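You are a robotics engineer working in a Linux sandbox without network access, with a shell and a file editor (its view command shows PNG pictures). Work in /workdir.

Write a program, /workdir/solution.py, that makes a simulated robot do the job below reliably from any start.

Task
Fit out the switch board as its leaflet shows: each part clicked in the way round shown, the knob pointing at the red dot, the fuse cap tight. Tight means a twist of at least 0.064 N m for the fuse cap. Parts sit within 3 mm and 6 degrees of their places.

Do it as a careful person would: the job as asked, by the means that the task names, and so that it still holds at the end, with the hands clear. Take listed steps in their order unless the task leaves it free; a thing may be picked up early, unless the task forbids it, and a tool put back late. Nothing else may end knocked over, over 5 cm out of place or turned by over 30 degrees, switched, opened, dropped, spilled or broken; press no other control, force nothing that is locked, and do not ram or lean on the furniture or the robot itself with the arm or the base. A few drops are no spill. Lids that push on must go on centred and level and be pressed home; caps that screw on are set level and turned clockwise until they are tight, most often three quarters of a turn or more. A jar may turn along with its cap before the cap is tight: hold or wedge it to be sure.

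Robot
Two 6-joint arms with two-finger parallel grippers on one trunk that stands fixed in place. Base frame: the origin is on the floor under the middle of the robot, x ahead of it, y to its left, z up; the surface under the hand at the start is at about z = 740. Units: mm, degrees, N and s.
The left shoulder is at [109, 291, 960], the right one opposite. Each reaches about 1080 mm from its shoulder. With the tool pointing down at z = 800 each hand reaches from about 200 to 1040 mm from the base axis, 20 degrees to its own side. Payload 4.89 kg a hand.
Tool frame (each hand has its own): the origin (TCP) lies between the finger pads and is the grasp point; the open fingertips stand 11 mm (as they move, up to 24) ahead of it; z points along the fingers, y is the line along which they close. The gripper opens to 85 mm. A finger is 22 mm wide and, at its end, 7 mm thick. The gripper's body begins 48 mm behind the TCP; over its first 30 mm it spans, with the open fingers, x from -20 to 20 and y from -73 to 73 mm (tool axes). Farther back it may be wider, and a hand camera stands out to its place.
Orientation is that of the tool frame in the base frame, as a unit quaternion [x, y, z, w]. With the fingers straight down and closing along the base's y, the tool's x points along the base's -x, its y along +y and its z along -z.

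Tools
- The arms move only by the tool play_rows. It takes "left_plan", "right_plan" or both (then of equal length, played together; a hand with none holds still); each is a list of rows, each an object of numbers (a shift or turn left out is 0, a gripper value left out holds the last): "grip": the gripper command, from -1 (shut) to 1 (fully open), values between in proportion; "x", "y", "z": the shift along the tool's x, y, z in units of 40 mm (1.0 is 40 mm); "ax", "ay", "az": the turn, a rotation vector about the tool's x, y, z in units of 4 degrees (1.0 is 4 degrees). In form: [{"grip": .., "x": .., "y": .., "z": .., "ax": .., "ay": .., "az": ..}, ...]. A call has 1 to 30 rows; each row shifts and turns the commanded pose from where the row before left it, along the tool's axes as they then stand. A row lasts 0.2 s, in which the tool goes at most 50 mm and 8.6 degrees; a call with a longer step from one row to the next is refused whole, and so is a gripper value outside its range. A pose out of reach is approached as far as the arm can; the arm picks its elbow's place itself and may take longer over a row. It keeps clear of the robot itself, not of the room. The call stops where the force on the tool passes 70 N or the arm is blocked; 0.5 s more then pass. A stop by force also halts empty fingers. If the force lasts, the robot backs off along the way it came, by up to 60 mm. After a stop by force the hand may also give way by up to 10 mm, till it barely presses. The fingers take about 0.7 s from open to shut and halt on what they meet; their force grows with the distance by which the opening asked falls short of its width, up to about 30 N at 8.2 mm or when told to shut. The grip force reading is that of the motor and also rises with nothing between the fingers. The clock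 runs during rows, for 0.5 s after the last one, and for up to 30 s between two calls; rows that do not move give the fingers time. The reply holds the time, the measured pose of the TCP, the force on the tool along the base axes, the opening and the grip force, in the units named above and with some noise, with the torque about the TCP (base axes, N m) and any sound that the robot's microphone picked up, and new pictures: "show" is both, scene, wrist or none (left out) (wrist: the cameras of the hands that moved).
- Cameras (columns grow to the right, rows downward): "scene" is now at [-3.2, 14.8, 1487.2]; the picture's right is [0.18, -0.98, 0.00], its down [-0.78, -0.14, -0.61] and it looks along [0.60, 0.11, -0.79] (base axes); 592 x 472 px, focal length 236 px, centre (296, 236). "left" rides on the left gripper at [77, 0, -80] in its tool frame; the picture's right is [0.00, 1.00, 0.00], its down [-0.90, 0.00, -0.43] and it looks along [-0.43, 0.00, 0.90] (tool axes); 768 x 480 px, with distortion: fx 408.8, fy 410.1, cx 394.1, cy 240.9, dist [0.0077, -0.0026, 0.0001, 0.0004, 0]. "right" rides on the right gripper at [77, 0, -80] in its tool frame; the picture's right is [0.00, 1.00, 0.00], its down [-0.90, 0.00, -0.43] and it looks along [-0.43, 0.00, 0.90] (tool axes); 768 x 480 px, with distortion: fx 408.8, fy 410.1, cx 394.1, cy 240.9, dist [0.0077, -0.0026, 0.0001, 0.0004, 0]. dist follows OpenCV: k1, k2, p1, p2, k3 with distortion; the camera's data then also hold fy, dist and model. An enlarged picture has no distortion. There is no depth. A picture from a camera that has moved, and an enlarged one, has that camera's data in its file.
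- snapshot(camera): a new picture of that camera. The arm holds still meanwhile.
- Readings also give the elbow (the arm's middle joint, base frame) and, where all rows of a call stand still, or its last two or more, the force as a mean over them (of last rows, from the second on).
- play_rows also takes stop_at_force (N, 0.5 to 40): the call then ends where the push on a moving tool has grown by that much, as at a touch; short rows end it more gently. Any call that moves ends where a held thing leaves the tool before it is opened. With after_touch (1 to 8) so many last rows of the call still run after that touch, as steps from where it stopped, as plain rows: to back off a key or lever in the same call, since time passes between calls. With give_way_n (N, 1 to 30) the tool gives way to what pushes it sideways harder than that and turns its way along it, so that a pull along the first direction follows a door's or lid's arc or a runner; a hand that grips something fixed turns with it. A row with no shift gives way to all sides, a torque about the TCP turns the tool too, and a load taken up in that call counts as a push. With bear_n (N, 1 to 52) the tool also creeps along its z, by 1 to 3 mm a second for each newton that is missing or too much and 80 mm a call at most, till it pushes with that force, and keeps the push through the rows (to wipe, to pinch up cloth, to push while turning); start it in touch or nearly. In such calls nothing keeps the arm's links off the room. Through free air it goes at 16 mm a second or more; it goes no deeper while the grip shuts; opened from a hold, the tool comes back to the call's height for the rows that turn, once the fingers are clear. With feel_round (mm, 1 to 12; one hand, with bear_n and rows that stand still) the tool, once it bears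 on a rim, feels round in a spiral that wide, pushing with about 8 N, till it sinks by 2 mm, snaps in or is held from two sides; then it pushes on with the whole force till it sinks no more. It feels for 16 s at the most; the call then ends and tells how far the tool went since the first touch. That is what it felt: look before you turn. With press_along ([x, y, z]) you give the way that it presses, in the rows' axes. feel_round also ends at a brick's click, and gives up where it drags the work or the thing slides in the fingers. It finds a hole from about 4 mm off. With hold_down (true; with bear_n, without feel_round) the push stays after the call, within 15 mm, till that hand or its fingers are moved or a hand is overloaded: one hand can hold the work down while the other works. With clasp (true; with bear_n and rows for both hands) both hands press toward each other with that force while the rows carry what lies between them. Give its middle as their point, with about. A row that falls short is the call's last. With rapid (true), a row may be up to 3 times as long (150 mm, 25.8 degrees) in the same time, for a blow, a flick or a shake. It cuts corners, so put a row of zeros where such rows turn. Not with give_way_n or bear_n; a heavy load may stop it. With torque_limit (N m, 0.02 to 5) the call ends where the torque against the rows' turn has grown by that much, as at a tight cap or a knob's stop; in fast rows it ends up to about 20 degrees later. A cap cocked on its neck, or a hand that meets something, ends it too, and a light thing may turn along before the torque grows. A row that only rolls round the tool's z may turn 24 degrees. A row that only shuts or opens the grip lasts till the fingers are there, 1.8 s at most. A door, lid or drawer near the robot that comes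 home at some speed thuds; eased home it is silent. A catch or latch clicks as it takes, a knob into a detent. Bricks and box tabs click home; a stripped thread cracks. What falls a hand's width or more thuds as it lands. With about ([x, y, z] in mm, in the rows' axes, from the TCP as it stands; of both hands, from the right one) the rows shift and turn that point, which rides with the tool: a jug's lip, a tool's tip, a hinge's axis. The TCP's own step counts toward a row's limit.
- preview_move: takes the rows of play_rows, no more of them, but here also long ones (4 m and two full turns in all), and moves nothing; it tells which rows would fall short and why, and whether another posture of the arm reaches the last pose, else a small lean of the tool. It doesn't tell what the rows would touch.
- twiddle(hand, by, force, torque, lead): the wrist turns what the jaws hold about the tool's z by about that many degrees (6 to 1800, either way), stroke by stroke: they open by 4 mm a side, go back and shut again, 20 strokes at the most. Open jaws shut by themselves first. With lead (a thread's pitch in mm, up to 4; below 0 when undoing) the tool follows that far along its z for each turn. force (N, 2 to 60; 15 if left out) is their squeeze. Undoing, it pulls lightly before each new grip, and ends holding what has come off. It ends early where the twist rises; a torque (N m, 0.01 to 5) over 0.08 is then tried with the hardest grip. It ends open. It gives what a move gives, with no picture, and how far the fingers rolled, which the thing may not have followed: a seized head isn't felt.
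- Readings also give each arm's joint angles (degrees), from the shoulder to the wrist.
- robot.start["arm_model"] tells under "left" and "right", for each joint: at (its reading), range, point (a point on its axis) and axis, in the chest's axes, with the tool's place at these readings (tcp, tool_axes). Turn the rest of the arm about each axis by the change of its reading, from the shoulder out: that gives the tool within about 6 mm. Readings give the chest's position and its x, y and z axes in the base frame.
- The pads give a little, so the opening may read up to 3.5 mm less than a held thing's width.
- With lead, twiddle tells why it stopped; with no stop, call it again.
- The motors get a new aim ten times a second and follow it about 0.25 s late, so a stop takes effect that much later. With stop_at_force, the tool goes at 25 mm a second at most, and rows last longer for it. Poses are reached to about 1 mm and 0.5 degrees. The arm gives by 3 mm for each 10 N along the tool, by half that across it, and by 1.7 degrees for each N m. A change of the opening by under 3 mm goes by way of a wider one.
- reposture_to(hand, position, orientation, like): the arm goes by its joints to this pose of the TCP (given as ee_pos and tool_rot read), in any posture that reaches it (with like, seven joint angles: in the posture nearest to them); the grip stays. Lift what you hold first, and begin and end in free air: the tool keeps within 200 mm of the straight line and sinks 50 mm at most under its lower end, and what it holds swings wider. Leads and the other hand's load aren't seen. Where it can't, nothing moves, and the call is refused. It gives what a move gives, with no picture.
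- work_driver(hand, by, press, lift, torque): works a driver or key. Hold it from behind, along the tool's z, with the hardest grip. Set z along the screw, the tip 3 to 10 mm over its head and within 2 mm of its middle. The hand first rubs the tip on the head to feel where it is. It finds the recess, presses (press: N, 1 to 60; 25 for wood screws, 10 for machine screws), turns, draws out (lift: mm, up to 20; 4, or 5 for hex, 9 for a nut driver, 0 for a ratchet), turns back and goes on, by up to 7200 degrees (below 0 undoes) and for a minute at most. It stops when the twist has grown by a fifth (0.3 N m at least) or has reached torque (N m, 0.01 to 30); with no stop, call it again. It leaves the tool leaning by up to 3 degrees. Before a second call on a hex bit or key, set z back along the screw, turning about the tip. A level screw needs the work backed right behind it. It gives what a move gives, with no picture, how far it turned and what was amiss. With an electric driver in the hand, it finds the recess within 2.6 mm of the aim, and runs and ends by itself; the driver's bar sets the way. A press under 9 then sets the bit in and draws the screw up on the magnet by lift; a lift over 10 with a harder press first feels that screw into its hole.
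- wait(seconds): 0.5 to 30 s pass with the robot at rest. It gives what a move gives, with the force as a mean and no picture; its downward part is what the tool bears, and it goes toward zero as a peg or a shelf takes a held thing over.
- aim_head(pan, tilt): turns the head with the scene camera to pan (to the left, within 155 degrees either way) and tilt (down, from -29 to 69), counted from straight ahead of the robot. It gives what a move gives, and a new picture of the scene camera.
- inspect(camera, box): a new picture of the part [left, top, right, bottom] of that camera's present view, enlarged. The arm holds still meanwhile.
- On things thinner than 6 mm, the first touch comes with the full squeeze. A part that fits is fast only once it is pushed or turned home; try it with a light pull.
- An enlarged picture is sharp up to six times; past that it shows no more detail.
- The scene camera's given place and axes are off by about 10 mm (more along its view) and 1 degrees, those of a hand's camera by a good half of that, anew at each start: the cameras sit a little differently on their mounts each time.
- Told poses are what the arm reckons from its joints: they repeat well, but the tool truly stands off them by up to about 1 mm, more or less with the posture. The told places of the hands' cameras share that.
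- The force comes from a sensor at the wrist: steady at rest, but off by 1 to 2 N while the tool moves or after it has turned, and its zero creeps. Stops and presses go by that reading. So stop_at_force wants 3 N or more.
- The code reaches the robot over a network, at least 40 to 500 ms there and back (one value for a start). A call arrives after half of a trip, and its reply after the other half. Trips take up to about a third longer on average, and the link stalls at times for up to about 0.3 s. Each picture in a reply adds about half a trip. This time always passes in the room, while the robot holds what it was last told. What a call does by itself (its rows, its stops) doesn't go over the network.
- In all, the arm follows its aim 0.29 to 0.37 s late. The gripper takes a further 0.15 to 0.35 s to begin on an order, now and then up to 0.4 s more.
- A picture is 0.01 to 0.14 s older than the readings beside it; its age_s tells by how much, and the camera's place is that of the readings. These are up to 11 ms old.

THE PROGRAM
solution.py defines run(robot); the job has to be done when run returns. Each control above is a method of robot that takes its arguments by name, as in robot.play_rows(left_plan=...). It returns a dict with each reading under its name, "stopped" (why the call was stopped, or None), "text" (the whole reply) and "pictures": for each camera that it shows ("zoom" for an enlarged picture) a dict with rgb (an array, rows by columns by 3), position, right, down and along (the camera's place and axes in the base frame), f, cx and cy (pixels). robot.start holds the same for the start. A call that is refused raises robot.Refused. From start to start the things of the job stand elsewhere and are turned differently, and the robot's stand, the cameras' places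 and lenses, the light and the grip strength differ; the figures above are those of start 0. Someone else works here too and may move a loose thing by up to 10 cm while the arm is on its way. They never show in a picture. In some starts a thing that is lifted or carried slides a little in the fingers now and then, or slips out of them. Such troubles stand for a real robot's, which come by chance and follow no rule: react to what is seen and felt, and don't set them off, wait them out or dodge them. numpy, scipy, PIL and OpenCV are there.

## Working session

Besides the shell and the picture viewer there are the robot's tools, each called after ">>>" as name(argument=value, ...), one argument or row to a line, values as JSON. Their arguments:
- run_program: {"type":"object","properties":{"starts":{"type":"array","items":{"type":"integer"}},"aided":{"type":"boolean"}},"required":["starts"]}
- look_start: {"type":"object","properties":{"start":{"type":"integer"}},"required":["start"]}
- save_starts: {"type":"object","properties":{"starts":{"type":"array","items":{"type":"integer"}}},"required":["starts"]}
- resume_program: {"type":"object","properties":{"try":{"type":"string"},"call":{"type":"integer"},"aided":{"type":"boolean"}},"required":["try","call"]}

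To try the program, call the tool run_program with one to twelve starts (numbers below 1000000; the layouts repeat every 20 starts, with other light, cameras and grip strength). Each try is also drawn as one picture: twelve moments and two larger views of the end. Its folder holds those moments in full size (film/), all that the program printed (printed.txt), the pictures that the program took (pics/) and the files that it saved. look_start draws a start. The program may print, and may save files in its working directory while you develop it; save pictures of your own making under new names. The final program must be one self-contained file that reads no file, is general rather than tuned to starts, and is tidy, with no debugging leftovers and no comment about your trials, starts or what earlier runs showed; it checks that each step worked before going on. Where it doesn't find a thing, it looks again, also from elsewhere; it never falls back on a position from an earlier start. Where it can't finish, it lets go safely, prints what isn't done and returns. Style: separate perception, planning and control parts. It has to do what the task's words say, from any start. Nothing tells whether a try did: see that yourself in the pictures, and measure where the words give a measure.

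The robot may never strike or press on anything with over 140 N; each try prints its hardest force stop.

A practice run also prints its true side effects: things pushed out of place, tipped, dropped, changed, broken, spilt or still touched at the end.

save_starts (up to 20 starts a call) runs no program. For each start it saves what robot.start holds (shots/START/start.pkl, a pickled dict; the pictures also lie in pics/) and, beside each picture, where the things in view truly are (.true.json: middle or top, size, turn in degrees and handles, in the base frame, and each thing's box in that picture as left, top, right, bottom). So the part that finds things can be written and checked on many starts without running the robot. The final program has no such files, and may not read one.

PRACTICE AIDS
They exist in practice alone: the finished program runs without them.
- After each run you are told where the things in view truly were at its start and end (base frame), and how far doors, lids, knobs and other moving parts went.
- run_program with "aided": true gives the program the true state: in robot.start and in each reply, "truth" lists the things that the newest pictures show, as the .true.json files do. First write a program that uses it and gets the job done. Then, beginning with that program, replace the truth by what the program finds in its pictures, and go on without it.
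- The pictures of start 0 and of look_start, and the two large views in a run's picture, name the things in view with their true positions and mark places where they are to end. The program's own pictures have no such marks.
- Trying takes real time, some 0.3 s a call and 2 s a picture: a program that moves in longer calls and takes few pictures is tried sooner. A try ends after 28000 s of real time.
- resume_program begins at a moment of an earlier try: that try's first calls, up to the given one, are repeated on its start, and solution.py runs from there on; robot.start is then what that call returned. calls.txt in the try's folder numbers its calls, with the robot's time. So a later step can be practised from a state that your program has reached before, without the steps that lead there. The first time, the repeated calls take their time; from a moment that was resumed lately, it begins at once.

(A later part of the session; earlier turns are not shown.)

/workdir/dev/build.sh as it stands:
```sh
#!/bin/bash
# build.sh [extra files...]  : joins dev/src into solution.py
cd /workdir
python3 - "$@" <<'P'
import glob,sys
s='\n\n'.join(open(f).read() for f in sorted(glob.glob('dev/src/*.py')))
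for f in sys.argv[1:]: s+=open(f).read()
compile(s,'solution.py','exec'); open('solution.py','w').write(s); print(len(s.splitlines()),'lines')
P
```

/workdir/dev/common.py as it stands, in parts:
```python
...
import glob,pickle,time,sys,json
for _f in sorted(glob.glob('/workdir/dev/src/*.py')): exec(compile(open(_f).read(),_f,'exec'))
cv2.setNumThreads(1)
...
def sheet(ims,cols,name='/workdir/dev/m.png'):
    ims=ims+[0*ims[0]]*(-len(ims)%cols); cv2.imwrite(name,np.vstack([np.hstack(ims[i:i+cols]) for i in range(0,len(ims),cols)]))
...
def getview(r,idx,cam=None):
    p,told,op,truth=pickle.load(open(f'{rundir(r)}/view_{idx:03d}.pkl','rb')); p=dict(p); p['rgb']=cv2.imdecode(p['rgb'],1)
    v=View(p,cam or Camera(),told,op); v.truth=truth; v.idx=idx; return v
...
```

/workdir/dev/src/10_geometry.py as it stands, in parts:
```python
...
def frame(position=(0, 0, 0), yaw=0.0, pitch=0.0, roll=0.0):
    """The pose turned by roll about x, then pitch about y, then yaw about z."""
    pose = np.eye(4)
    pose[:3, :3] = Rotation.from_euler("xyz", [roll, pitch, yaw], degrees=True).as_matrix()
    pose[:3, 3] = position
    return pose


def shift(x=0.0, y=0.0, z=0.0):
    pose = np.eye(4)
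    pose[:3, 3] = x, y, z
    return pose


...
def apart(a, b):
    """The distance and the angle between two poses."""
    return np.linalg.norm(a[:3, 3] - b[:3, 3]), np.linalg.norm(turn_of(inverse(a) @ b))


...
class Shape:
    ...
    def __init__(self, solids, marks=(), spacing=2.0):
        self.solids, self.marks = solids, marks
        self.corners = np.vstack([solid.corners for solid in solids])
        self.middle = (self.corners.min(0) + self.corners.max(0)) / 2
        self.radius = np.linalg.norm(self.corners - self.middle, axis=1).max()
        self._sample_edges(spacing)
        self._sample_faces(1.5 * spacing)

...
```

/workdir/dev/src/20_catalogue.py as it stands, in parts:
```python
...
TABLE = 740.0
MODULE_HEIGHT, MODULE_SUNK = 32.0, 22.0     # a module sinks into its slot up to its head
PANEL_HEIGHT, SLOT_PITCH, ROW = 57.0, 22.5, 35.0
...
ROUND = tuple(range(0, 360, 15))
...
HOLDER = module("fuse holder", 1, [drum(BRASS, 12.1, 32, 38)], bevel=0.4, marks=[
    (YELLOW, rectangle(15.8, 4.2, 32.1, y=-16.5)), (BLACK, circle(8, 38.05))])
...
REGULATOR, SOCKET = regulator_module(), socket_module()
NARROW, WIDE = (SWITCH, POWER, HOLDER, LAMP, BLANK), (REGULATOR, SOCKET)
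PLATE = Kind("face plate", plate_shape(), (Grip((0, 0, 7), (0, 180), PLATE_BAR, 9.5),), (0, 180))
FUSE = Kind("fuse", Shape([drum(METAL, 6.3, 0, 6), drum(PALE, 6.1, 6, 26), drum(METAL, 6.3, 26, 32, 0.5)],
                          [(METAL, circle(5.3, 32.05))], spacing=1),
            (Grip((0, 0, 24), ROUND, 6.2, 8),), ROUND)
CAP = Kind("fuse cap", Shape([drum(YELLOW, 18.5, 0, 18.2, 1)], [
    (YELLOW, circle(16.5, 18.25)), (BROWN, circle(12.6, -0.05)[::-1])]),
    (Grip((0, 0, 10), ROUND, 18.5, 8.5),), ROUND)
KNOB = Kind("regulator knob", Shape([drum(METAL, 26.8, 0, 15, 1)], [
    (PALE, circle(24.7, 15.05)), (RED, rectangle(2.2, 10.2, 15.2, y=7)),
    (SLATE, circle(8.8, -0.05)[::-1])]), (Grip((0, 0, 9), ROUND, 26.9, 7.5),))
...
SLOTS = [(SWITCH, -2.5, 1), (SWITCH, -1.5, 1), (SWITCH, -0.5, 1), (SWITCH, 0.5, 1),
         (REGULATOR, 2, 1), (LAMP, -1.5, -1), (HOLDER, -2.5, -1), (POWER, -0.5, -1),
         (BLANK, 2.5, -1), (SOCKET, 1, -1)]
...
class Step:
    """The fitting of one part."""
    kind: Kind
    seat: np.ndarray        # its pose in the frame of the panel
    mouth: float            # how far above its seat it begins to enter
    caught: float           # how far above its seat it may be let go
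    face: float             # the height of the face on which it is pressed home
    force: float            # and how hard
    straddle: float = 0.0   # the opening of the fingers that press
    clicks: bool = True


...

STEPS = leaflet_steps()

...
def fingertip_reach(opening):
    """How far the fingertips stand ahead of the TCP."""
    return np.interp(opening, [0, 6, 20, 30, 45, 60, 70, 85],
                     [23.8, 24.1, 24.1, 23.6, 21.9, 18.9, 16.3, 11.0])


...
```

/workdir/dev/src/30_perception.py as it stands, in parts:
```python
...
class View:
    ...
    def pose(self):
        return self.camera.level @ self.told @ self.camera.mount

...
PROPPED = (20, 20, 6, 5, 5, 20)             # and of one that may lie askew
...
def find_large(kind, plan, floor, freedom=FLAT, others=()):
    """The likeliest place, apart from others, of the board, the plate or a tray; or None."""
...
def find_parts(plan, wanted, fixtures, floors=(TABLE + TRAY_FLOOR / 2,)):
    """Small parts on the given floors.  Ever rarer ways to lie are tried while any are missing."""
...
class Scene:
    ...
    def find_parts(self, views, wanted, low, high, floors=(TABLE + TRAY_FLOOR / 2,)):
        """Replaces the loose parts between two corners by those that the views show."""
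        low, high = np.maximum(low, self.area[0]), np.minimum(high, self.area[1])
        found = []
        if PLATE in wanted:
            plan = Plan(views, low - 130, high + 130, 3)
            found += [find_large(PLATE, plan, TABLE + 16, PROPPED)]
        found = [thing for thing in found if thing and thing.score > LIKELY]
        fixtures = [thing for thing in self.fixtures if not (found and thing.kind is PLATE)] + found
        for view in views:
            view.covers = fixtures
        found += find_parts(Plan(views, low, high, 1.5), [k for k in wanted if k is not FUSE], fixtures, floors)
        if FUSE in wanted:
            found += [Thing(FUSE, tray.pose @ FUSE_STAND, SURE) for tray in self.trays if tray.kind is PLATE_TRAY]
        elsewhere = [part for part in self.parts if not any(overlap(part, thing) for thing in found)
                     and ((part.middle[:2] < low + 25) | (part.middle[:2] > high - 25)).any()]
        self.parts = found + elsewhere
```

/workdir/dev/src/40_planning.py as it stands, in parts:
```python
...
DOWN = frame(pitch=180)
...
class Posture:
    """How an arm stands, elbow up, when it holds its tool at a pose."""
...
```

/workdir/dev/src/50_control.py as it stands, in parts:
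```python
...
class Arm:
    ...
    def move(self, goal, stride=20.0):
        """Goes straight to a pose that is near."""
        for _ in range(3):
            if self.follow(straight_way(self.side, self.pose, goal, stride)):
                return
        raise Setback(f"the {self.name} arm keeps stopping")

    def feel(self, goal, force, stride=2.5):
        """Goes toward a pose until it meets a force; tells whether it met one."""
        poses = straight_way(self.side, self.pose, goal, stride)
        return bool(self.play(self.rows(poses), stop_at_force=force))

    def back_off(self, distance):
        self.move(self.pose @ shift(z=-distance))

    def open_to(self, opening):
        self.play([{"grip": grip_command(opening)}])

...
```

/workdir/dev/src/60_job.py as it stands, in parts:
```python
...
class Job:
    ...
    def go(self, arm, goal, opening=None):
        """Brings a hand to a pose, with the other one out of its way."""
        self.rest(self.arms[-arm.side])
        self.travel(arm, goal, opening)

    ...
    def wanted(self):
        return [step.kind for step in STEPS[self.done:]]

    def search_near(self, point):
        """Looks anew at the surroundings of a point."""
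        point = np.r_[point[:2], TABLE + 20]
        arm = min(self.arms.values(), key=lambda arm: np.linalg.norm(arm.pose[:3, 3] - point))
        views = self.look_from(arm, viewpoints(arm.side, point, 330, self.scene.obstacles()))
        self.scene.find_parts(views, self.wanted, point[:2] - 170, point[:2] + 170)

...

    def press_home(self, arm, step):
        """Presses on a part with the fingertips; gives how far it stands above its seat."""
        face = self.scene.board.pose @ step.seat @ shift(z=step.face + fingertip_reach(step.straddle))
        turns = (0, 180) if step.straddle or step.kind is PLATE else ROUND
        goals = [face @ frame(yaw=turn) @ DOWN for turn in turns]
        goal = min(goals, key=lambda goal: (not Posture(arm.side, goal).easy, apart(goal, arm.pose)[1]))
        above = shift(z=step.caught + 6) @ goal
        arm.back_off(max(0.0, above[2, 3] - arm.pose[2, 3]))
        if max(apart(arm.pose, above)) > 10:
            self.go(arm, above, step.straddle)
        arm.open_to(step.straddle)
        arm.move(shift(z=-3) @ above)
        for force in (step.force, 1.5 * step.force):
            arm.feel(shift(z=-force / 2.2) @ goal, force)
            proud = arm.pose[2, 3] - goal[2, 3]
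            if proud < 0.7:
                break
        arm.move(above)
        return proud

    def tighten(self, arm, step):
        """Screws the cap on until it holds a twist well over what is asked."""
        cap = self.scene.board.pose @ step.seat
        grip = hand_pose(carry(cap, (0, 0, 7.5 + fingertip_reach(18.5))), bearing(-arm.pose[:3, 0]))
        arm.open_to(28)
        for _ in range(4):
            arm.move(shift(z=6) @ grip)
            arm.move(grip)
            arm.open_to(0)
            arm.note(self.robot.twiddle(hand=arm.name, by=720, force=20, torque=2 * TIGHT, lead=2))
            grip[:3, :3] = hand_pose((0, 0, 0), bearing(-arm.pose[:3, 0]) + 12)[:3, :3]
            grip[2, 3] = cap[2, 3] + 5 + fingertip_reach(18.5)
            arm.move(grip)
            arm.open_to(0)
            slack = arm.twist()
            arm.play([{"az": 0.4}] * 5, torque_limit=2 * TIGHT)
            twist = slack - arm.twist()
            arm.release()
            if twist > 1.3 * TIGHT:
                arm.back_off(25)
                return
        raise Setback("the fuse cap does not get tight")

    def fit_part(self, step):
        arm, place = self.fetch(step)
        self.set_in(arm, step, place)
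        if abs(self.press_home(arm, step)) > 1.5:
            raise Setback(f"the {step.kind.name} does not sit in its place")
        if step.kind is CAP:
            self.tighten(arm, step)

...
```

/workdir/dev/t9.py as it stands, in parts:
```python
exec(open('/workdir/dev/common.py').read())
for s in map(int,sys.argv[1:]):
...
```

```bash
cd /workdir && cut -c1-260 runs/017_start21/log.txt | head -150
```

```text
  28   43.7 calibrate #1 ( (v11 v12 v13) <mounting panel [676.4  13.4 740. ] y-93.6 t0.0 s0.55>) -> <mounting panel [677.2   6.1 740. ] y-92.8 t0.0 s1.00> [-2.5 -0.8 -0.3] [ 0.2 -0.3 -0.2] lev 0.0 
  30   49.7 feel  (L [[677.2   6.1 805.8] y58.3 t0.0] 5) -> True at [-0.4 -0.1 14.9] [-0.2  0.  -0.2] F[-0.1, 0.6, 0.6] 
  30   49.7 calibrate #2 ( (v11 v12 v13) <mounting panel [677.2   6.1 740. ] y-92.8 t0.0 s1.00>) -> <mounting panel [677.2   6.1 740. ] y-92.9 t0.0 s1.00> [-2.4 -0.8 -0.2] [ 0.2 -0.3 -0.1] lev 0.1 
  37   65.8 calibrate #3 ( (v14 v15 v16) <mounting panel [677.2   6.1 740. ] y-92.9 t0.0 s1.00>) -> <mounting panel [677.1   6.  740. ] y-93.7 t0.0 s1.00> [-5.   0.1 10.6] [-0.3  0.3  0.2] lev 0.0 
  39   71.5 feel  (R [[677.1   6.  805.8] y82.1 t0.0] 5) -> True at [-0.  -0.1 16.2] [ 0.3 -0.   0.1] F[-0.4, -0.3, 1.5] 
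  39   71.5 calibrate #4 ( (v14 v15 v16) <mounting panel [677.1   6.  740. ] y-93.7 t0.0 s1.00>) -> <mounting panel [677.1   5.9 740. ] y-93.8 t0.0 s1.00> [-4.8  0.8  9.4] [-0.2  0.3  0.3] lev -1.2 
  39   71.5 find_trays #5 ( (v1 v2 v3 v4 v5 v6 v7 v8 v9 v10)) -> None (<mounting panel [677.1   5.9 740. ] y-93.8 t0.0 s1.00> <leaflet [949.8 -26.3 740.1] y-87.8 t0.0 s0.68> <module tray [678.9 290.2 740. ] y-269.8 t0.0 s0.70> <plate tray [ 673.4 -275.7  740. 
  39   71.5 find_parts #6  -> None (<face plate [ 717.4 -275.6  754.3] y89.6 t0.2 s0.64> <light switch [394.3 262.9 740. ] y-168.6 t0.0 s0.94> <regulator knob [ 446.9 -124.   740. ] y38.4 t0.0 s0.86> <fan regulator [791.2 377.8 744. ] y-6.2 t0.0 s0.84> <light 
  39   71.5 >> fit_part ( light switch)
  39   71.5 plan  ( <light switch [661.5 217.7 744. ] y-18.1 t0.0 s0.81> light switch) -> (T(c0.5 s-1 w45.0 o57.0 [[661.5 217.7 782.9] y161.9 t0.0] [[715.7  59.8 831.4] y86.2 t0.0]) True)  
  41   93.7 identify #7 ( [[661.5 217.7 744. ] y-18.1 t180.0] (v17)) -> <light switch [660.6 217.5 744. ] y-19.0 t0.0 s1.13> TRUE light switch d[-0.4  0.5 -0. ] y-19.0 t0 
  41   93.7 plan  ( <light switch [660.6 217.5 744. ] y-19.0 t0.0 s1.13> light switch) -> (T(c0.3 s-1 w45.0 o57.0 [[660.6 217.5 782.9] y161.0 t0.0] [[715.7  59.8 831.4] y86.2 t0.0]) True)  
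  43   97.7 feel  (R [[660.6 217.5 782.9] y161.0 t0.0] 5) -> False at [-0.5 -0.6  0.3] [ 0.3  0.3 -0.1] F[-0.1, -1.2, -0.3] 
  44   99.7 grasp  (R <light switch [ 0.3  0.  39.2] y-180.0 t180.0 s1.00> 45.00) -> None 44.9 
  48  105.3 find_in_hand #8 (<light switch [ 0.3  0.  39.2] y-180.0 t180.0 s1.00> v19) -> <light switch [ 0.6  0.2 39.8] y-179.7 t178.9 s0.94> slid [-0.  -0.   0.6] [-0.6  0.9  0.3] TRUE light switch d[-0.2  0.6  0.1] y-94.0 t1 
  48  105.3 track #9 (<mounting panel [677.1   5.9 740. ] y-93.8 t0.0 s1.00> (v18 v19)) -> <mounting panel [676.5   6.4 740. ] y-93.8 t0.0 s0.91> TRUE mounting panel d[-0.5  0.4  0.5] y-93.0 t0 
  48  105.3 aim  ( R light switch) -> [[714.9  60.2 814.9] y86.4 t1.1]  
  51  111.6 feel  (R [[714.9  60.2 811.9] y86.4 t1.1] 6) -> True at [0.4 0.  8.9] [-0.1 -0.   0.2] F[-0.1, 0.0, -0.8] 
  56  121.1    ! play_rows ['heard: snap']
  56  121.1 feel  (R [[715.2  60.2 820.5] y86.2 t0.0] 20) -> False at [0.8 0.5 8.1] [-0.  -0.2 -0. ] F[0.4, 0.6, 15.2] 
  57  122.4    ! play_rows ['stopped in row 3 (right hand): the held thing left the tool; the commanded pose is now the measured one']
  58  123.9 press_home  ( R light switch) -> -1.01  
  58  123.9 >> fit_part ( light switch)
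  58  123.9 plan  ( <light switch [590.9 262.4 744. ] y-89.9 t0.0 s0.77> light switch) -> (T(c0.1 s-1 w45.0 o57.0 [[590.9 262.4 782.9] y90.1 t0.0] [[713.7  37.7 831.4] y86.2 t0.0]) True)  
  60  126.7 identify #10 ( [[590.9 262.4 744. ] y-89.9 t180.0] (v20)) -> <light switch [589.5 263.4 744. ] y-90.5 t0.0 s1.11> TRUE light switch d[-0.5  0.4 -0. ] y-90.0 t0 
  60  126.7 plan  ( <light switch [589.5 263.4 744. ] y-90.5 t0.0 s1.11> light switch) -> (T(c0.1 s-1 w45.0 o57.0 [[589.5 263.4 782.9] y89.5 t0.0] [[713.7  37.7 831.4] y86.2 t0.0]) True)  
  62  130.9 feel  (R [[589.5 263.4 782.9] y89.5 t0.0] 5) -> False at [0.3 0.2 0.7] [-0.2  0.   0. ] F[-0.3, -0.8, 0.3] 
  63  133.0 grasp  (R <light switch [ 0.2  0.  39.6] y-180.0 t180.0 s1.00> 45.00) -> None 44.9 
  67  137.9 find_in_hand #11 (<light switch [ 0.2  0.  39.6] y-180.0 t180.0 s1.00> v22) -> <light switch [-0.1  0.2 40. ] y-179.9 t179.4 s0.93> slid [-0.5  0.1  0.4] [-0.3  0.5  0.1] TRUE light switch d[-0.5  1.2 -0.7] y-93.0 t0 
  67  137.9 track #12 (<mounting panel [676.5   6.4 740. ] y-93.8 t0.0 s1.00> (v21 v22)) -> <mounting panel [676.7   6.3 740. ] y-93.8 t0.0 s0.96> TRUE mounting panel d[-0.3  0.3  7.5] y-93.0 t0 
  67  137.9 aim  ( R light switch) -> [[713.9  37.2 815. ] y86.3 t0.6]  
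  70  144.3 feel  (R [[713.9  37.2 812. ] y86.3 t0.6] 6) -> True at [0.  0.3 8.2] [ 0.1  0.2 -0.1] F[0.3, 0.6, 0.0] 
  75  154.9    ! play_rows ['heard: snap']
  75  154.9 feel  (R [[713.9  37.6 820.5] y86.2 t0.0] 20) -> False at [1.1 0.7 8.1] [ 0.2  0.1 -0. ] F[1.6, -2.1, 14.9] 
  76  156.3    ! play_rows ['stopped in row 3 (right hand): the held thing left the tool; the commanded pose is now the measured one']
  77  157.5 press_home  ( R light switch) -> -1.02  
  77  157.5 >> fit_part ( light switch)
  77  157.5 plan  ( <light switch [673.6 316.9 744. ] y-89.7 t0.0 s0.78> light switch) -> (T(c2.9 s1 w45.0 o57.0 [[673.6 320.9 782.9] y-89.7 t0.0] [[712.6  19.2 831.4] y-93.8 t0.0]) True)  
  80  165.9 identify #13 ( [[673.6 316.9 744. ] y-89.7 t180.0] (v23)) -> <light switch [673.6 317.4 744. ] y-89.6 t0.0 s0.92> TRUE light switch d[-0.4  0.4 -0. ] y-90.0 t0 
  80  165.9 plan  ( <light switch [673.6 317.4 744. ] y-89.6 t0.0 s0.92> light switch) -> (T(c1.9 s1 w45.0 o57.0 [[673.6 321.4 782.9] y-89.6 t0.0] [[712.6  19.2 831.4] y-93.8 t0.0]) True)  
  82  170.1 feel  (L [[673.6 321.4 782.9] y-89.6 t0.0] 5) -> False at [ 0.  -0.1 -0.3] [ 0.2  0.4 -0. ] F[0.1, -0.1, 0.0] 
  83  172.4 grasp  (L <light switch [-3.9  0.  38.6] y0.0 t180.0 s1.00> 45.00) -> None 44.9 
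  87  177.3 find_in_hand #14 (<light switch [-3.9  0.  38.6] y0.0 t180.0 s1.00> v25) -> <light switch [-4.1  0.1 39. ] y0.2 t179.7 s0.87> slid [-0.2  0.1  0.4] [ 0.1 -0.2  0.2] TRUE light switch d[-0.2  0.3 -0.5] y-94.0 t1 
  87  177.3 track #15 (<mounting panel [676.7   6.3 740. ] y-93.8 t0.0 s1.00> (v24 v25)) -> <mounting panel [676.9   6.  740. ] y-93.0 t0.0 s0.91> TRUE mounting panel d[-0.1 -0.   7.5] y-93.0 t0 
  87  177.3 aim  ( L light switch) -> [[712.4  19.3 814.1] y-92.8 t0.3]  
  90  183.0 feel  (L [[712.4  19.3 811.1] y-92.8 t0.3] 6) -> True at [ 0.4  0.1 15.9] [ 0.2 -0.1 -0.1] F[0.6, -0.9, 0.5] 
  95  192.4 feel  (L [[712.4  15.3 820.5] y-93.0 t0.0] 20) -> False at [ 1.3 -0.   8.5] [-0.2  0.   0.1] F[-1.7, 1.8, 18.3] 
  96  193.9 press_home  ( L light switch) -> -0.60  
  96  193.9 >> fit_part ( light switch)
  96  193.9 plan  ( <light switch [394.3 262.9 740. ] y-168.6 t0.0 s0.94> light switch) -> (T(c0.8 s1 w45.0 o57.0 [[394.3 262.9 778.9] y11.4 t0.0] [[711.2  -7.1 831.4] y87.0 t0.0]) True)  
  97  195.9    ! play_rows ['stopped in row 6 (left hand): the held thing left the tool; the commanded pose is now the measured one']
  99  199.8 identify #16 ( [[394.3 262.9 740. ] y-168.6 t180.0] (v26)) -> <blank module [395.  258.2 740. ] y-170.0 t0.0 s0.14> TRUE blank module d[-66.   -9.8   0. ] y67.0 t0 
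  99  199.8 SETBACK the light switch is not where it was seen
  99  199.8 >> recover ()
 104  211.7 find_parts #17  -> None (<face plate [612.2  47.4 798.3] y86.8 t5.4 s0.47> <light switch [340.9 315.5 740. ] y-168.8 t0.0 s0.92> <fuse holder [509.3 140.  740. ] y-76.1 t0.0 s0.75> <blank module [460.4 269.4 740. ] y67.6 t0.0 s0.66> <fuse [ 578.4 -
 104  211.7 >> fit_part ( light switch)
 104  211.7 plan  ( <light switch [340.9 315.5 740. ] y-168.8 t0.0 s0.92> light switch) -> (T(c0.7 s1 w45.0 o57.0 [[340.9 315.5 778.9] y11.2 t0.0] [[711.2  -7.1 831.4] y87.0 t0.0]) True)  
 106  220.7 identify #18 ( [[340.9 315.5 740. ] y-168.8 t180.0] (v29)) -> <light switch [341.8 315.3 740. ] y-169.0 t0.0 s0.81> TRUE light switch d[-0.2  0.3 -0. ] y-169.0 t0 
 106  220.7 plan  ( <light switch [341.8 315.3 740. ] y-169.0 t0.0 s0.81> light switch) -> (T(c0.4 s1 w45.0 o57.0 [[341.8 315.3 778.9] y11.0 t0.0] [[711.2  -7.1 831.4] y87.0 t0.0]) True)  
 108  224.7 feel  (L [[341.8 315.3 778.9] y11.0 t0.0] 5) -> False at [-0.4  0.1  0.3] [ 0.1 -0.1  0.1] F[-0.4, -0.2, 0.7] 
 109  227.0 grasp  (L <light switch [-0.4  0.  39.2] y-180.0 t180.0 s1.00> 45.00) -> None 44.9 
 113  232.8 find_in_hand #19 (<light switch [-0.4  0.  39.2] y-180.0 t180.0 s1.00> v31) -> <light switch [-0.8 -0.5 40. ] y-180.0 t179.3 s0.88> slid [-0.7 -0.5  0.8] [0.1 0.7 0. ] TRUE light switch d[ 0.2  1.6 -0.7] y-94.0 t0 
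 113  232.8 track #20 (<mounting panel [676.9   6.  740. ] y-93.0 t0.0 s1.00> (v30 v31)) -> <mounting panel [677.    6.3 740. ] y-92.7 t0.0 s0.90> TRUE mounting panel d[-0.   0.3  7.5] y-93.0 t0 
 113  232.8 aim  ( L light switch) -> [[710.9  -7.9 815. ] y87.3 t0.8]  
 116  239.0 feel  (L [[710.9  -7.9 812. ] y87.3 t0.8] 6) -> True at [0.1 0.3 8.5] [0.3 0.  0.2] F[0.2, 0.4, -0.8] 
 121  248.6    ! play_rows ['heard: snap']
 121  248.6 feel  (L [[711.4  -6.6 820.5] y87.3 t0.0] 20) -> False at [0.8 0.5 8. ] [-0.4  0.1  0.3] F[-0.6, 1.3, 15.0] 
 122  250.1    ! play_rows ['stopped in row 3 (left hand): the held thing left the tool; the commanded pose is now the measured one']
 123  251.4 press_home  ( L light switch) -> -1.11  
 123  251.4 >> fit_part ( fan regulator)
 123  251.4 plan  ( <fan regulator [791.2 377.8 744. ] y-6.2 t0.0 s0.84> fan regulator) -> (T(c0.7 s1 w45.0 o57.0 [[791.2 377.8 782.9] y-6.2 t0.0] [[709.8 -40.3 831.4] y-92.7 t0.0]) True)  
 125  255.6 identify #21 ( [[791.2 377.8 744. ] y-6.2 t180.0] (v32)) -> <fan regulator [791.  377.3 744. ] y-6.3 t0.0 s1.00> TRUE fan regulator d[0.  0.3 0.5] y-7.0 t0 
 125  255.6 plan  ( <fan regulator [791.  377.3 744. ] y-6.3 t0.0 s1.00> fan regulator) -> (T(c0.2 s1 w45.0 o57.0 [[791.  377.3 782.9] y-6.3 t0.0] [[709.8 -40.3 831.4] y-92.7 t0.0]) True)  
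 127  259.9 feel  (L [[791.  377.3 782.9] y-6.3 t0.0] 5) -> False at [-0.7 -0.3 -0.1] [-0.1  0.   0. ] F[-0.1, 0.0, 0.9] 
 128  262.1 grasp  (L <fan regulator [-0.7  0.  38.8] y0.0 t180.0 s1.00> 45.00) -> None 44.9 
 132  267.8 find_in_hand #22 (<fan regulator [-0.7  0.  38.8] y0.0 t180.0 s1.00> v34) -> <fan regulator [ 0.4 -0.  39.2] y-0.1 t179.7 s0.91> slid [1.1 0.1 0.4] [ 0.3 -0.1 -0.1] TRUE fan regulator d[ 0.1  0.1 -0.1] y-93.0 t0 
 132  267.8 track #23 (<mounting panel [677.    6.3 740. ] y-92.7 t0.0 s1.00> (v33 v34)) -> <mounting panel [676.3   6.4 740. ] y-92.7 t0.0 s0.76> TRUE mounting panel d[-0.7  0.4  7.5] y-93.0 t0 
 132  267.8 aim  ( L fan regulator) -> [[708.9 -40.6 814.2] y-92.8 t0.3]  
 135  274.1 feel  (L [[708.9 -40.6 811.2] y-92.8 t0.3] 6) -> True at [-0.3 -0.4  8. ] [0.1 0.3 0.1] F[0.5, 0.0, 0.8] 
 140  283.8    ! play_rows ['heard: snap']
 140  283.8 feel  (L [[709.1 -40.2 820.5] y-92.7 t0.0] 20) -> False at [ 0.4 -0.2  8.1] [-0.1  0.1 -0. ] F[0.4, 0.4, 15.7] 
 141  285.1    ! play_rows ['stopped in row 3 (left hand): the held thing left the tool; the commanded pose is now the measured one']
 142  286.5 press_home  ( L fan regulator) -> -1.00  
 142  286.5 >> fit_part ( indicator lamp)
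 142  286.5 plan  ( <indicator lamp [610.8 444.3 740. ] y82.0 t0.0 s0.75> indicator lamp) -> (T(c0.4 s1 w45.0 o57.0 [[610.8 444.3 778.9] y-98.0 t0.0] [[642.9  41.8 831.4] y-92.7 t0.0]) True)  
 144  290.7 identify #24 ( [[610.8 444.3 740. ] y82.0 t180.0] (v35)) -> <indicator lamp [611.4 445.3 740. ] y82.3 t0.0 s1.04> TRUE indicator lamp d[-0.6  0.3 -0. ] y-98.0 t0 
 144  290.7 plan  ( <indicator lamp [611.4 445.3 740. ] y82.3 t0.0 s1.04> indicator lamp) -> (T(c0.2 s1 w45.0 o57.0 [[611.4 445.3 778.9] y-97.7 t0.0] [[642.9  41.8 831.4] y-92.7 t0.0]) True)  
 146  294.8 feel  (L [[611.4 445.3 778.9] y-97.7 t0.0] 5) -> False at [ 0.2 -0.4 -0.4] [0.3 0.1 0.3] F[0.1, -0.2, 0.2] 
 147  296.9 grasp  (L <indicator lamp [ 0.4 -0.  38.5] y-180.0 t180.0 s1.00> 45.00) -> None 44.9 
 151  302.2 find_in_hand #25 (<indicator lamp [ 0.4 -0.  38.5] y-180.0 t180.0 s1.00> v37) -> <indicator lamp [-0.1  0.2 38.8] y-180.2 t179.9 s0.90> slid [-0.4  0.3  0.3] [ 0.1  0.  -0.2] TRUE indicator lamp d[0.1 0.5 0.4] y-93.0 t1 
 151  302.2 track #26 (<mounting panel [676.3   6.4 740. ] y-92.7 t0.0 s1.00> (v36 v37)) -> <mounting panel [676.6   6.5 740. ] y-92.8 t0.0 s0.71> TRUE mounting panel d[-0.4  0.5 10. ] y-93.0 t0 
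 151  302.2 aim  ( L indicator lamp) -> [[642.9  42.  813.8] y-93.0 t0.1]  
 154  306.9 feel  (L [[642.9  42.  810.8] y-93.0 t0.1] 6) -> True at [-0.  -0.7 30.7] [-0.1 -0.4  0.2] F[-3.7, 0.6, 4.9] 
 155  308.5 feel  (L [[642.9  42.  810.8] y-93.0 t0.1] 10) -> True at [ 0.6 -0.9 30.6] [-0.1 -0.4  0.2] F[-2.3, -0.5, 2.7] 
 158  309.7 find_in_hand #27 (<indicator lamp [-0.1  0.2 38.8] y-180.2 t179.9 s0.90> v39) -> <indicator lamp [ 1.1  0.3 38.8] y-180.1 t179.3 s0.50> slid [1.  0.1 0. ] [0.1 0.7 0.1] TRUE indicator lamp d[ -0.8   1.7 -15. ] y-93.0 t5 
 158  309.7 track #28 (<mounting panel [676.6   6.5 740. ] y-92.8 t0.0 s0.71> (v38 v39)) -> <mounting panel [676.4   6.4 740. ] y-92.9 t0.0 s0.66> TRUE mounting panel d[-0.6  0.4 10. ] y-93.0 t0 
 158  309.7 aim  ( L indicator lamp) -> [[642.7  41.2 813.8] y-93.0 t0.7]  
 161  314.4 feel  (L [[642.7  41.2 810.8] y-93.0 t0.7] 6) -> True at [-0.5  0.4 30.5] [-0.2 -0.3 -0.2] F[-1.2, -0.5, 2.6] 
 162  316.0 feel  (L [[642.7  41.2 810.8] y-93.0 t0.7] 10) -> True at [-0.3  0.3 30.5] [-0.3 -0.5 -0.2] F[-0.9, 0.1, 1.4] 
 165  317.2 find_in_hand #29 (<indicator lamp [ 1.1  0.3 38.8] y-180.1 t179.3 s0.50> v41) -> <indicator lamp [ 1.2  0.6 44.7] y-179.8 t179.3 s0.50> slid [0.1 0.2 5.9] [-0.4 -0.   0.3] TRUE indicator lamp d[ -0.2   1.3 -20.8] y-93.0 t5 
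 165  317.2 track #30 (<mounting panel [676.4   6.4 740. ] y-92.9 t0.0 s0.66> (v40 v41)) -> <mounting panel [676.4   6.6 740. ] y-92.9 t0.0 s0.63> TRUE mounting panel d[-0.6  0.6 10. ] y-93.0 t0 
 165  317.2 aim  ( L indicator lamp) -> [[642.6  41.3 819.7] y-92.6 t0.7]  
 168  322.3 feel  (L [[642.6  41.3 816.7] y-92.6 t0.7] 6) -> True at [-0.8 -0.3 25.3] [ 0.3  0.3 -0. ] F[-1.3, -0.4, 0.3] 
 169  323.9 feel  (L [[642.6  41.3 816.7] y-92.6 t0.7] 10) -> True at [-0.1 -0.2 25. ] [ 0.2  0.1 -0.1] F[1.1, 0.7, 1.4] 
 170  325.2 SETBACK the indicator lamp does not go in
 170  325.2 >> recover ()
 170  325.2 >> put_down ( L [[449.3   3.  784.7] y-89.8 t0.7])
 172  330.8 feel  (L [[449.3   3.  780.7] y-89.8 t0.7] 4) -> False at [ 0.1 -0.6 -0.2] [ 0.1 -0.1  0.3] F[-0.1, -0.2, -0.4] 
 180  344.6 find_parts #31  -> None (<face plate [ 719.4 -242.6  756. ] y90.0 t0.6 s0.39> <fuse holder [508.1 138.9 740. ] y-75.9 t0.0 s0.68> <fuse [ 578.4 -275.1  744. ] y-90.4 t0.0 s0.55> <blank module [460.4 269.4 740. ] y67.6 t0.0 s0.66> <regulator knob [ 
 180  344.6 >> fit_part ( indicator lamp)
 180  344.6 plan  ( <indicator lamp [449.8   3.7 740. ] y90.0 t0.0 s1.00> indicator lamp) -> (T(c0.3 s1 w45.0 o57.0 [[449.8   3.7 778.9] y90.0 t0.0] [[643.1  42.  831.4] y87.1 t0.0]) True)  
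 182  352.3 identify #32 ( [[449.8   3.7 740. ] y90.0 t180.0] (v45)) -> <indicator lamp [447.9   1.9 740. ] y-267.8 t0.0 s1.11> TRUE indicator lamp d[-0.1  0.9 -0. ] y-88.0 t0 
 182  352.3 plan  ( <indicator lamp [447.9   1.9 740. ] y-267.8 t0.0 s1.11> indicator lamp) -> (T(c0.1 s1 w45.0 o57.0 [[447.9   1.9 778.9] y92.2 t0.0] [[643.1  42.  831.4] y87.1 t0.0]) True)  
 184  356.6 feel  (L [[447.9   1.9 778.9] y92.2 t0.0] 5) -> False at [ 0.6 -0.7  0.4] [-0.2  0.2  0.3] F[0.0, -0.1, 0.3] 
 185  359.0 grasp  (L <indicator lamp [-0.7 -0.  39.3] y0.0 t180.0 s1.00> 45.00) -> None 44.9 
 189  363.5 find_in_hand #33 (<indicator lamp [-0.7 -0.  39.3] y0.0 t180.0 s1.00> v47) -> <indicator lamp [-1.1 -0.8 39.8] y-0.3 t179.5 s0.90> slid [-0.4 -0.6  0.4] [ 0.5  0.3 -0.3] TRUE indicator lamp d[ 0.4  1.  -0.7] y-93.0 t0 
 189  363.5 track #34 (<mounting panel [676.4   6.6 740. ] y-92.9 t0.0 s0.63> (v46 v47)) -> <mounting panel [677.2   6.8 740. ] y-92.6 t0.0 s0.71> TRUE mounting panel d[ 0.2  0.8 10. ] y-93.0 t0 
 189  363.5 aim  ( L indicator lamp) -> [[643.3  40.9 814.8] y87.1 t0.5]  
 192  368.2 feel  (L [[643.3  40.9 811.8] y87.1 t0.5] 6) -> True at [ 2.3 -0.1 29.8] [-0.  -0.7  0. ] F[-3.4, 0.3, 4.1] 
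 193  369.9 feel  (L [[643.3  40.9 811.8] y87.1 t0.5] 10) -> True at [ 2.7  0.2 29.9] [-0.  -0.9  0. ] F[-1.2, -0.8, 1.6] 
 196  371.1 find_in_hand #35 (<indicator lamp [-1.1 -0.8 39.8] y-0.3 t179.5 s0.90> v49) -> <indicator lamp [ 0.5 -0.9 38.5] y-0.9 t178.7 s0.57> slid [ 1.9  0.  -1.2] [ 0.6 -0.9 -0.6] TRUE indicator lamp d[  0.1  -2.5 -15.3] y-93.0 t8 
 196  371.1 track #36 (<mounting panel [677.2   6.8 740. ] y-92.6 t0.0 s0.71> (v48 v49)) -> <mounting panel [677.1   6.8 740. ] y-92.5 t0.0 s0.71> TRUE mounting panel d[ 0.1  0.7 10. ] y-93.0 t0 
 196  371.1 aim  ( L indicator lamp) -> [[643.5  43.  813.5] y86.6 t1.3]  
 199  375.7 feel  (L [[643.5  43.  810.5] y86.6 t1.3] 6) -> True at [ 0.9  0.2 31.1] [-0.3 -0.   0. ] F[0.2, 0.4, 0.5] 
 200  377.3 feel  (L [[643.5  43.  810.5] y86.6 t1.3] 10) -> True at [ 0.8  0.1 31. ] [-0.3 -0.1  0. ] F[0.5, -0.2, 1.0] 
 203  378.5 find_in_hand #37 (<indicator lamp [ 0.5 -0.9 38.5] y-0.9 t178.7 s0.57> v51) -> <indicator lamp [ 1.  -0.9 35.6] y-0.9 t176.4 s0.53> slid [ 1.3 -0.  -2.9] [ 0.  -2.7 -0.1] TRUE indicator lamp d[ -0.9  -4.3 -11.6] y-93.0 t9 
 203  378.5 track #38 (<mounting panel [677.1   6.8 740. ] y-92.5 t0.0 s0.71> (v50 v51)) -> <mounting panel [677.    6.7 740.1] y-92.7 t0.0 s0.73> TRUE mounting panel d[-0.   0.7 10.1] y-93.0 t0 
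 203  378.5 aim  ( L indicator lamp) -> [[643.5  45.1 810.6] y86.3 t3.5]  
 206  383.3 feel  (L [[643.5  45.1 807.6] y86.3 t3.5] 6) -> True at [ 0.2 -0.5 33.3] [-0.3 -0.1  0.1] F[-0.6, 0.2, 1.9] 
 207  384.8 feel  (L [[643.5  45.1 807.6] y86.3 t3.5] 10) -> True at [ 0.4 -0.4 33.5] [-0.1  0.1  0.1] F[-1.0, 0.3, 1.5] 
 208  386.0 SETBACK the indicator lamp does not go in
 208  386.0 >> recover ()
 208  386.0 >> put_down ( L [[509.6  46.8 775.5] y89.0 t3.6])
 210  391.3 feel  (L [[509.6  46.8 771.5] y89.0 t3.6] 4) -> False at [0.  0.4 0.2] [ 0.2 -0.3 -0.2] F[-0.5, 0.7, 0.1] 
 218  409.1 find_parts #39  -> None (<face plate [674.8 -41.6 754.4] y-182.8 t2.9 s0.60> <indicator lamp [509.1  43.2 740. ] y87.8 t0.0 s0.86> <fuse holder [508.  138.9 740. ] y-75.8 t0.0 s0.68> <fan regulator [756.6  13.2 760.7] y-267.2 t85.0 s0.31> <fuse [ 5
 218  409.1 >> fit_part ( indicator lamp)
 218  409.1 plan  ( <indicator lamp [509.1  43.2 740. ] y87.8 t0.0 s0.86> indicator lamp) -> (T(c0.2 s1 w45.0 o57.0 [[509.1  43.2 778.9] y87.8 t0.0] [[643.6  42.  831.5] y87.3 t0.0]) True)  
 220  418.4 identify #40 ( [[509.1  43.2 740. ] y87.8 t180.0] (v55)) -> <indicator lamp [509.1  44.2 740. ] y87.9 t0.0 s1.08> TRUE indicator lamp d[ 0.1  1.2 -0. ] y-92.0 t0 
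 220  418.4 plan  ( <indicator lamp [509.1  44.2 740. ] y87.9 t0.0 s1.08> indicator lamp) -> (T(c0.0 s1 w45.0 o57.0 [[509.1  44.2 778.9] y87.9 t0.0] [[643.6  42.  831.5] y87.3 t0.0]) True)  
 222  422.4 feel  (L [[509.1  44.2 778.9] y87.9 t0.0] 5) -> False at [-0.2  0.3  0.6] [-0. -0. -0.] F[-0.7, 0.3, 0.1] 
 223  424.5 grasp  (L <indicator lamp [ 0.3  0.  39.5] y0.0 t180.0 s1.00> 45.00) -> None 44.9 
 227  428.7 find_in_hand #41 (<indicator lamp [ 0.3  0.  39.5] y0.0 t180.0 s1.00> v57) -> <indicator lamp [ 0.6 -0.8 39.5] y-0.1 t179.4 s0.91> slid [ 0.2 -0.6  0. ] [ 0.4  0.4 -0.1] TRUE indicator lamp d[ 0.3  1.4 -0.4] y-93.0 t1 
 227  428.7 track #42 (<mounting panel [677.    6.7 740.1] y-92.7 t0.0 s0.73> (v56 v57)) -> <mounting panel [677.1   6.9 740.1] y-92.7 t0.0 s0.71> TRUE mounting panel d[ 0.1  0.9 10.1] y-93.0 t0 
 227  428.7 aim  ( L indicator lamp) -> [[643.2  42.6 814.6] y87.3 t0.6]  
 229  432.8    ! play_rows ['heard: pop']
 230  434.2 feel  (L [[643.2  42.6 811.6] y87.3 t0.6] 6) -> True at [ 2.3  2.9 26.6] [-0.1 -0.9  0.3] F[-2.6, 0.9, 3.4] 
 231  435.7 feel  (L [[643.2  42.6 811.6] y87.3 t0.6] 10) -> True at [ 2.4  3.  26.6] [-0.4 -1.   0.4] F[-0.7, 0.7, 0.6] 
 234  437.1 find_in_hand #43 (<indicator lamp [ 0.6 -0.8 39.5] y-0.1 t179.4 s0.91> v59) -> <indicator lamp [ 1.8 -0.8 31.9] y-0.1 t179.3 s0.57> slid [ 1.4  0.1 -7.6] [ 0.2 -0.6 -0. ] TRUE indicator lamp d[-0.3  1.  -6.2] y-92.0 t31 
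 234  437.1 track #44 (<mounting panel [677.1   6.9 740.1] y-92.7 t0.0 s0.71> (v58 v59)) -> <mounting panel [677.1   6.6 740.1] y-92.6 t0.0 s0.73> TRUE mounting panel d[ 0.1  0.6 10.1] y-93.0 t0 
 234  437.1 aim  ( L indicator lamp) -> [[643.4  43.9 807. ] y87.3 t0.7]  
```

View /workdir/runs/017_start21/film.png

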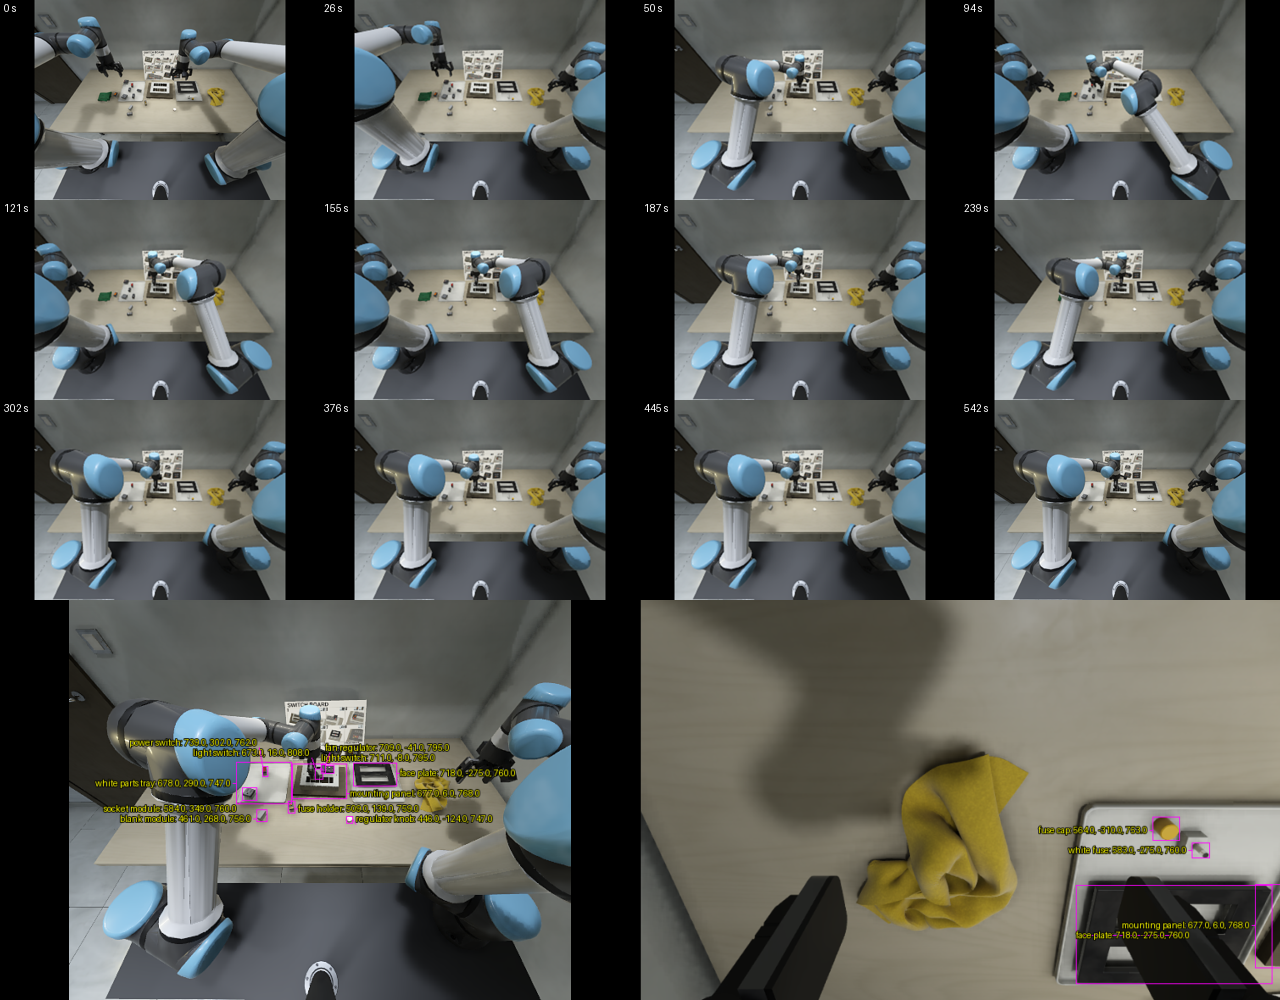

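```bash
cd /workdir && cat > dev/sv.py <<'P'
exec(open('/workdir/dev/common.py').read())
r=sys.argv[1]; ims=[]
for i in sys.argv[2:]:
    v=getview(r,int(i)); im=np.uint8(v.image)[:,:,::-1]; im=cv2.resize(im,(640,400),interpolation=cv2.INTER_AREA); cv2.putText(im,i,(4,18),0,.6,(255,0,0),2); ims.append(im)
sheet(ims,2 if len(ims)<=4 else 3)
P
python3 dev/sv.py 017_start21 24 25 30 36; grep -n "" runs/017_start21/calls.txt | sed -n 88,99p | cut -c1-200
```

```text
88:88 179.4 s play_rows
89:89 180.7 s play_rows
90:90 183.0 s play_rows
91:91 184.4 s play_rows
92:92 185.9 s play_rows
93:93 187.2 s play_rows
94:94 188.5 s play_rows
95:95 192.4 s play_rows
96:96 193.9 s play_rows
97:97 195.9 s play_rows
98:98 199.8 s play_rows
99:99 200.0 s inspect
```

View /workdir/dev/m.png

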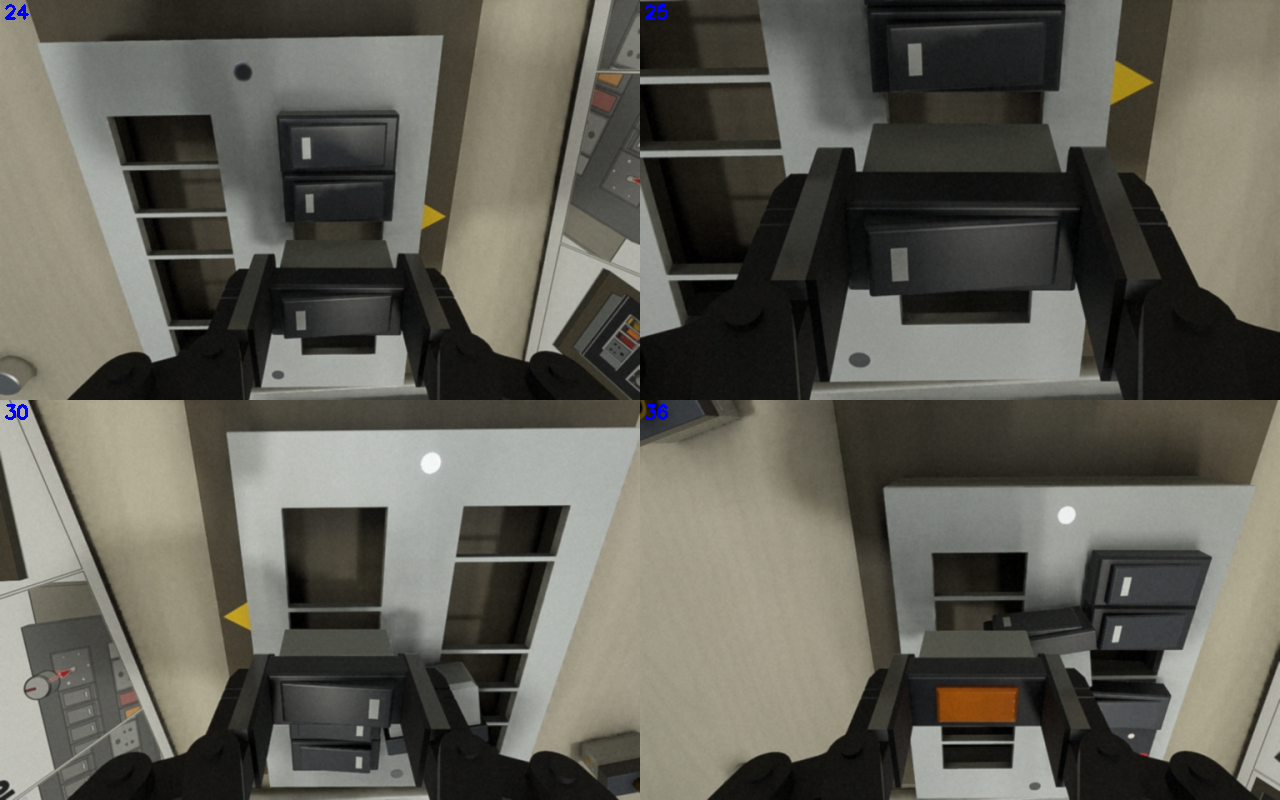

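```bash
cd /workdir && cat > dev/ed.py <<'P'
import glob
def rep(a,b,n=1):
    hits=[f for f in sorted(glob.glob('/workdir/dev/src/*.py'))+['/workdir/dev/debug.py'] if a in open(f).read()]
    assert len(hits)==1,(hits,a[:70])
    s=open(hits[0]).read(); assert n==0 or s.count(a)==n,(s.count(a),a[:70])
    open(hits[0],'w').write(s.replace(a,b))
def between(a,b,new):
    """replace from the start of a up to (not including) b"""
    hits=[f for f in sorted(glob.glob('/workdir/dev/src/*.py')) if a in open(f).read()]
    assert len(hits)==1,(hits,a[:70])
    s=open(hits[0]).read(); assert s.count(a)==1,(s.count(a),a); i=s.index(a); j=s.index(b,i+1) if b else len(s)
    open(hits[0],'w').write(s[:i]+new+s[j:])
P
python3 - <<'P'
exec(open('dev/ed.py').read())
between('''    face: float             # the height''','STEPS = leaflet_steps()','''    force: float            # with which it is pressed home
    clicks: bool = True


def leaflet_steps():
    steps = [Step(kind, shift(column * SLOT_PITCH, row * ROW, PANEL_HEIGHT - MODULE_SUNK),
                  mouth=MODULE_SUNK, caught=17.5, force=22) for kind, column, row in SLOTS]
    seats = {step.kind: step.seat for step in steps}
    return steps + [
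        Step(PLATE, shift(z=PANEL_HEIGHT), mouth=18, caught=19, force=15),
        Step(FUSE, seats[HOLDER] @ shift(z=14), mouth=24, caught=19, force=5, clicks=False),
        Step(CAP, seats[HOLDER] @ shift(z=35.2), mouth=3, caught=1.5, force=5, clicks=False),
        Step(KNOB, seats[REGULATOR] @ shift(z=32.3), mouth=9, caught=5, force=12)]


''')
between('    def press_home(self','    def tighten(','''    def press_home(self, arm, step):
        """Presses on a part's middle with shut fingers; gives how far it stands above its seat."""
        top = self.scene.board.pose @ step.seat @ shift(z=step.kind.shape.height + fingertip_reach(0))
        turns = (0, 180) if step.kind is PLATE else (0, 90, 180, 270) if step.kind in NARROW else ROUND
        goals = [top @ frame(yaw=turn) @ DOWN for turn in turns]
        goal = min(goals, key=lambda goal: (not Posture(arm.side, goal).easy, apart(goal, arm.pose)[1]))
        above = shift(z=step.caught + 6) @ goal
        arm.back_off(max(0.0, above[2, 3] - arm.pose[2, 3]))
        if max(apart(arm.pose, above)) > 10:
            self.go(arm, above, 0)
        arm.open_to(0)
        arm.move(shift(z=-3) @ above)
        for force in (step.force, 1.5 * step.force):
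            arm.feel(shift(z=-force / 2) @ goal, force)
            proud = arm.pose[2, 3] - goal[2, 3]
            if proud < 0.7 and self.clicks_missing(step) <= 0:
                break
        arm.move(above)
        return proud

    def clicks_missing(self, step):
        """How many of the parts up to a step were not heard to snap in and stay."""
        due = sum(earlier.clicks for earlier in STEPS[:STEPS.index(step) + 1])
        return due - self.sounds.count("snap") + self.sounds.count("pop")

''')
rep('''        self.radius = np.linalg.norm(self.corners - self.middle''','''        self.height = self.corners[:, 2].max()
        self.radius = np.linalg.norm(self.corners - self.middle''')
rep("if abs(self.press_home(arm, step)) > 1.5:","if not -3 < self.press_home(arm, step) < 1.5:")
rep("self.scene.find_parts(views, self.wanted, point[:2] - 170, point[:2] + 170)",
    "wanted = [kind for kind in self.wanted if kind is not PLATE or kind is self.wanted[0]]\n        self.scene.find_parts(views, wanted, point[:2] - 170, point[:2] + 170)")
rep("found += [find_large(PLATE, plan, TABLE + 16, PROPPED)]","found += [find_large(PLATE, plan, TABLE + 16, PROPPED, [self.board])]")
P
cat > dev/sl.py <<'P'
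import sys,glob,re
for d in sorted(glob.glob('/workdir/runs/%s*'%sys.argv[1])):
    L=open(d+'/log.txt').read().splitlines(); step=''
    print('==',d.split('/')[-1],L[-1][:100])
    for l in L:
        if '>> fit_part' in l: step=l.split('(')[1][:-1].strip()
        m=re.search(r'slid \[(.*?)\] \[(.*?)\]',l)
        if m:
            a=[float(x) for x in (m[1]+' '+m[2]).split()]
            if max(map(abs,a))>2.5 and len(sys.argv)>2: print('  ',l[:11],step,'slid',a,l[l.find('TRUE'):].split(' d')[-1])
        if 'SETBACK' in l or 'Error' in l or ('   !' in l and "['heard: snap']" not in l and 'twiddle' not in l) or 'put_down' in l:
            print('  ',re.sub(r'; the commanded pose is now the measured one|   ! play_rows| hand| in row \d+','',l)[:130],'|',step)
P
dev/build.sh dev/debug.py
```

```text
1829 lines
```

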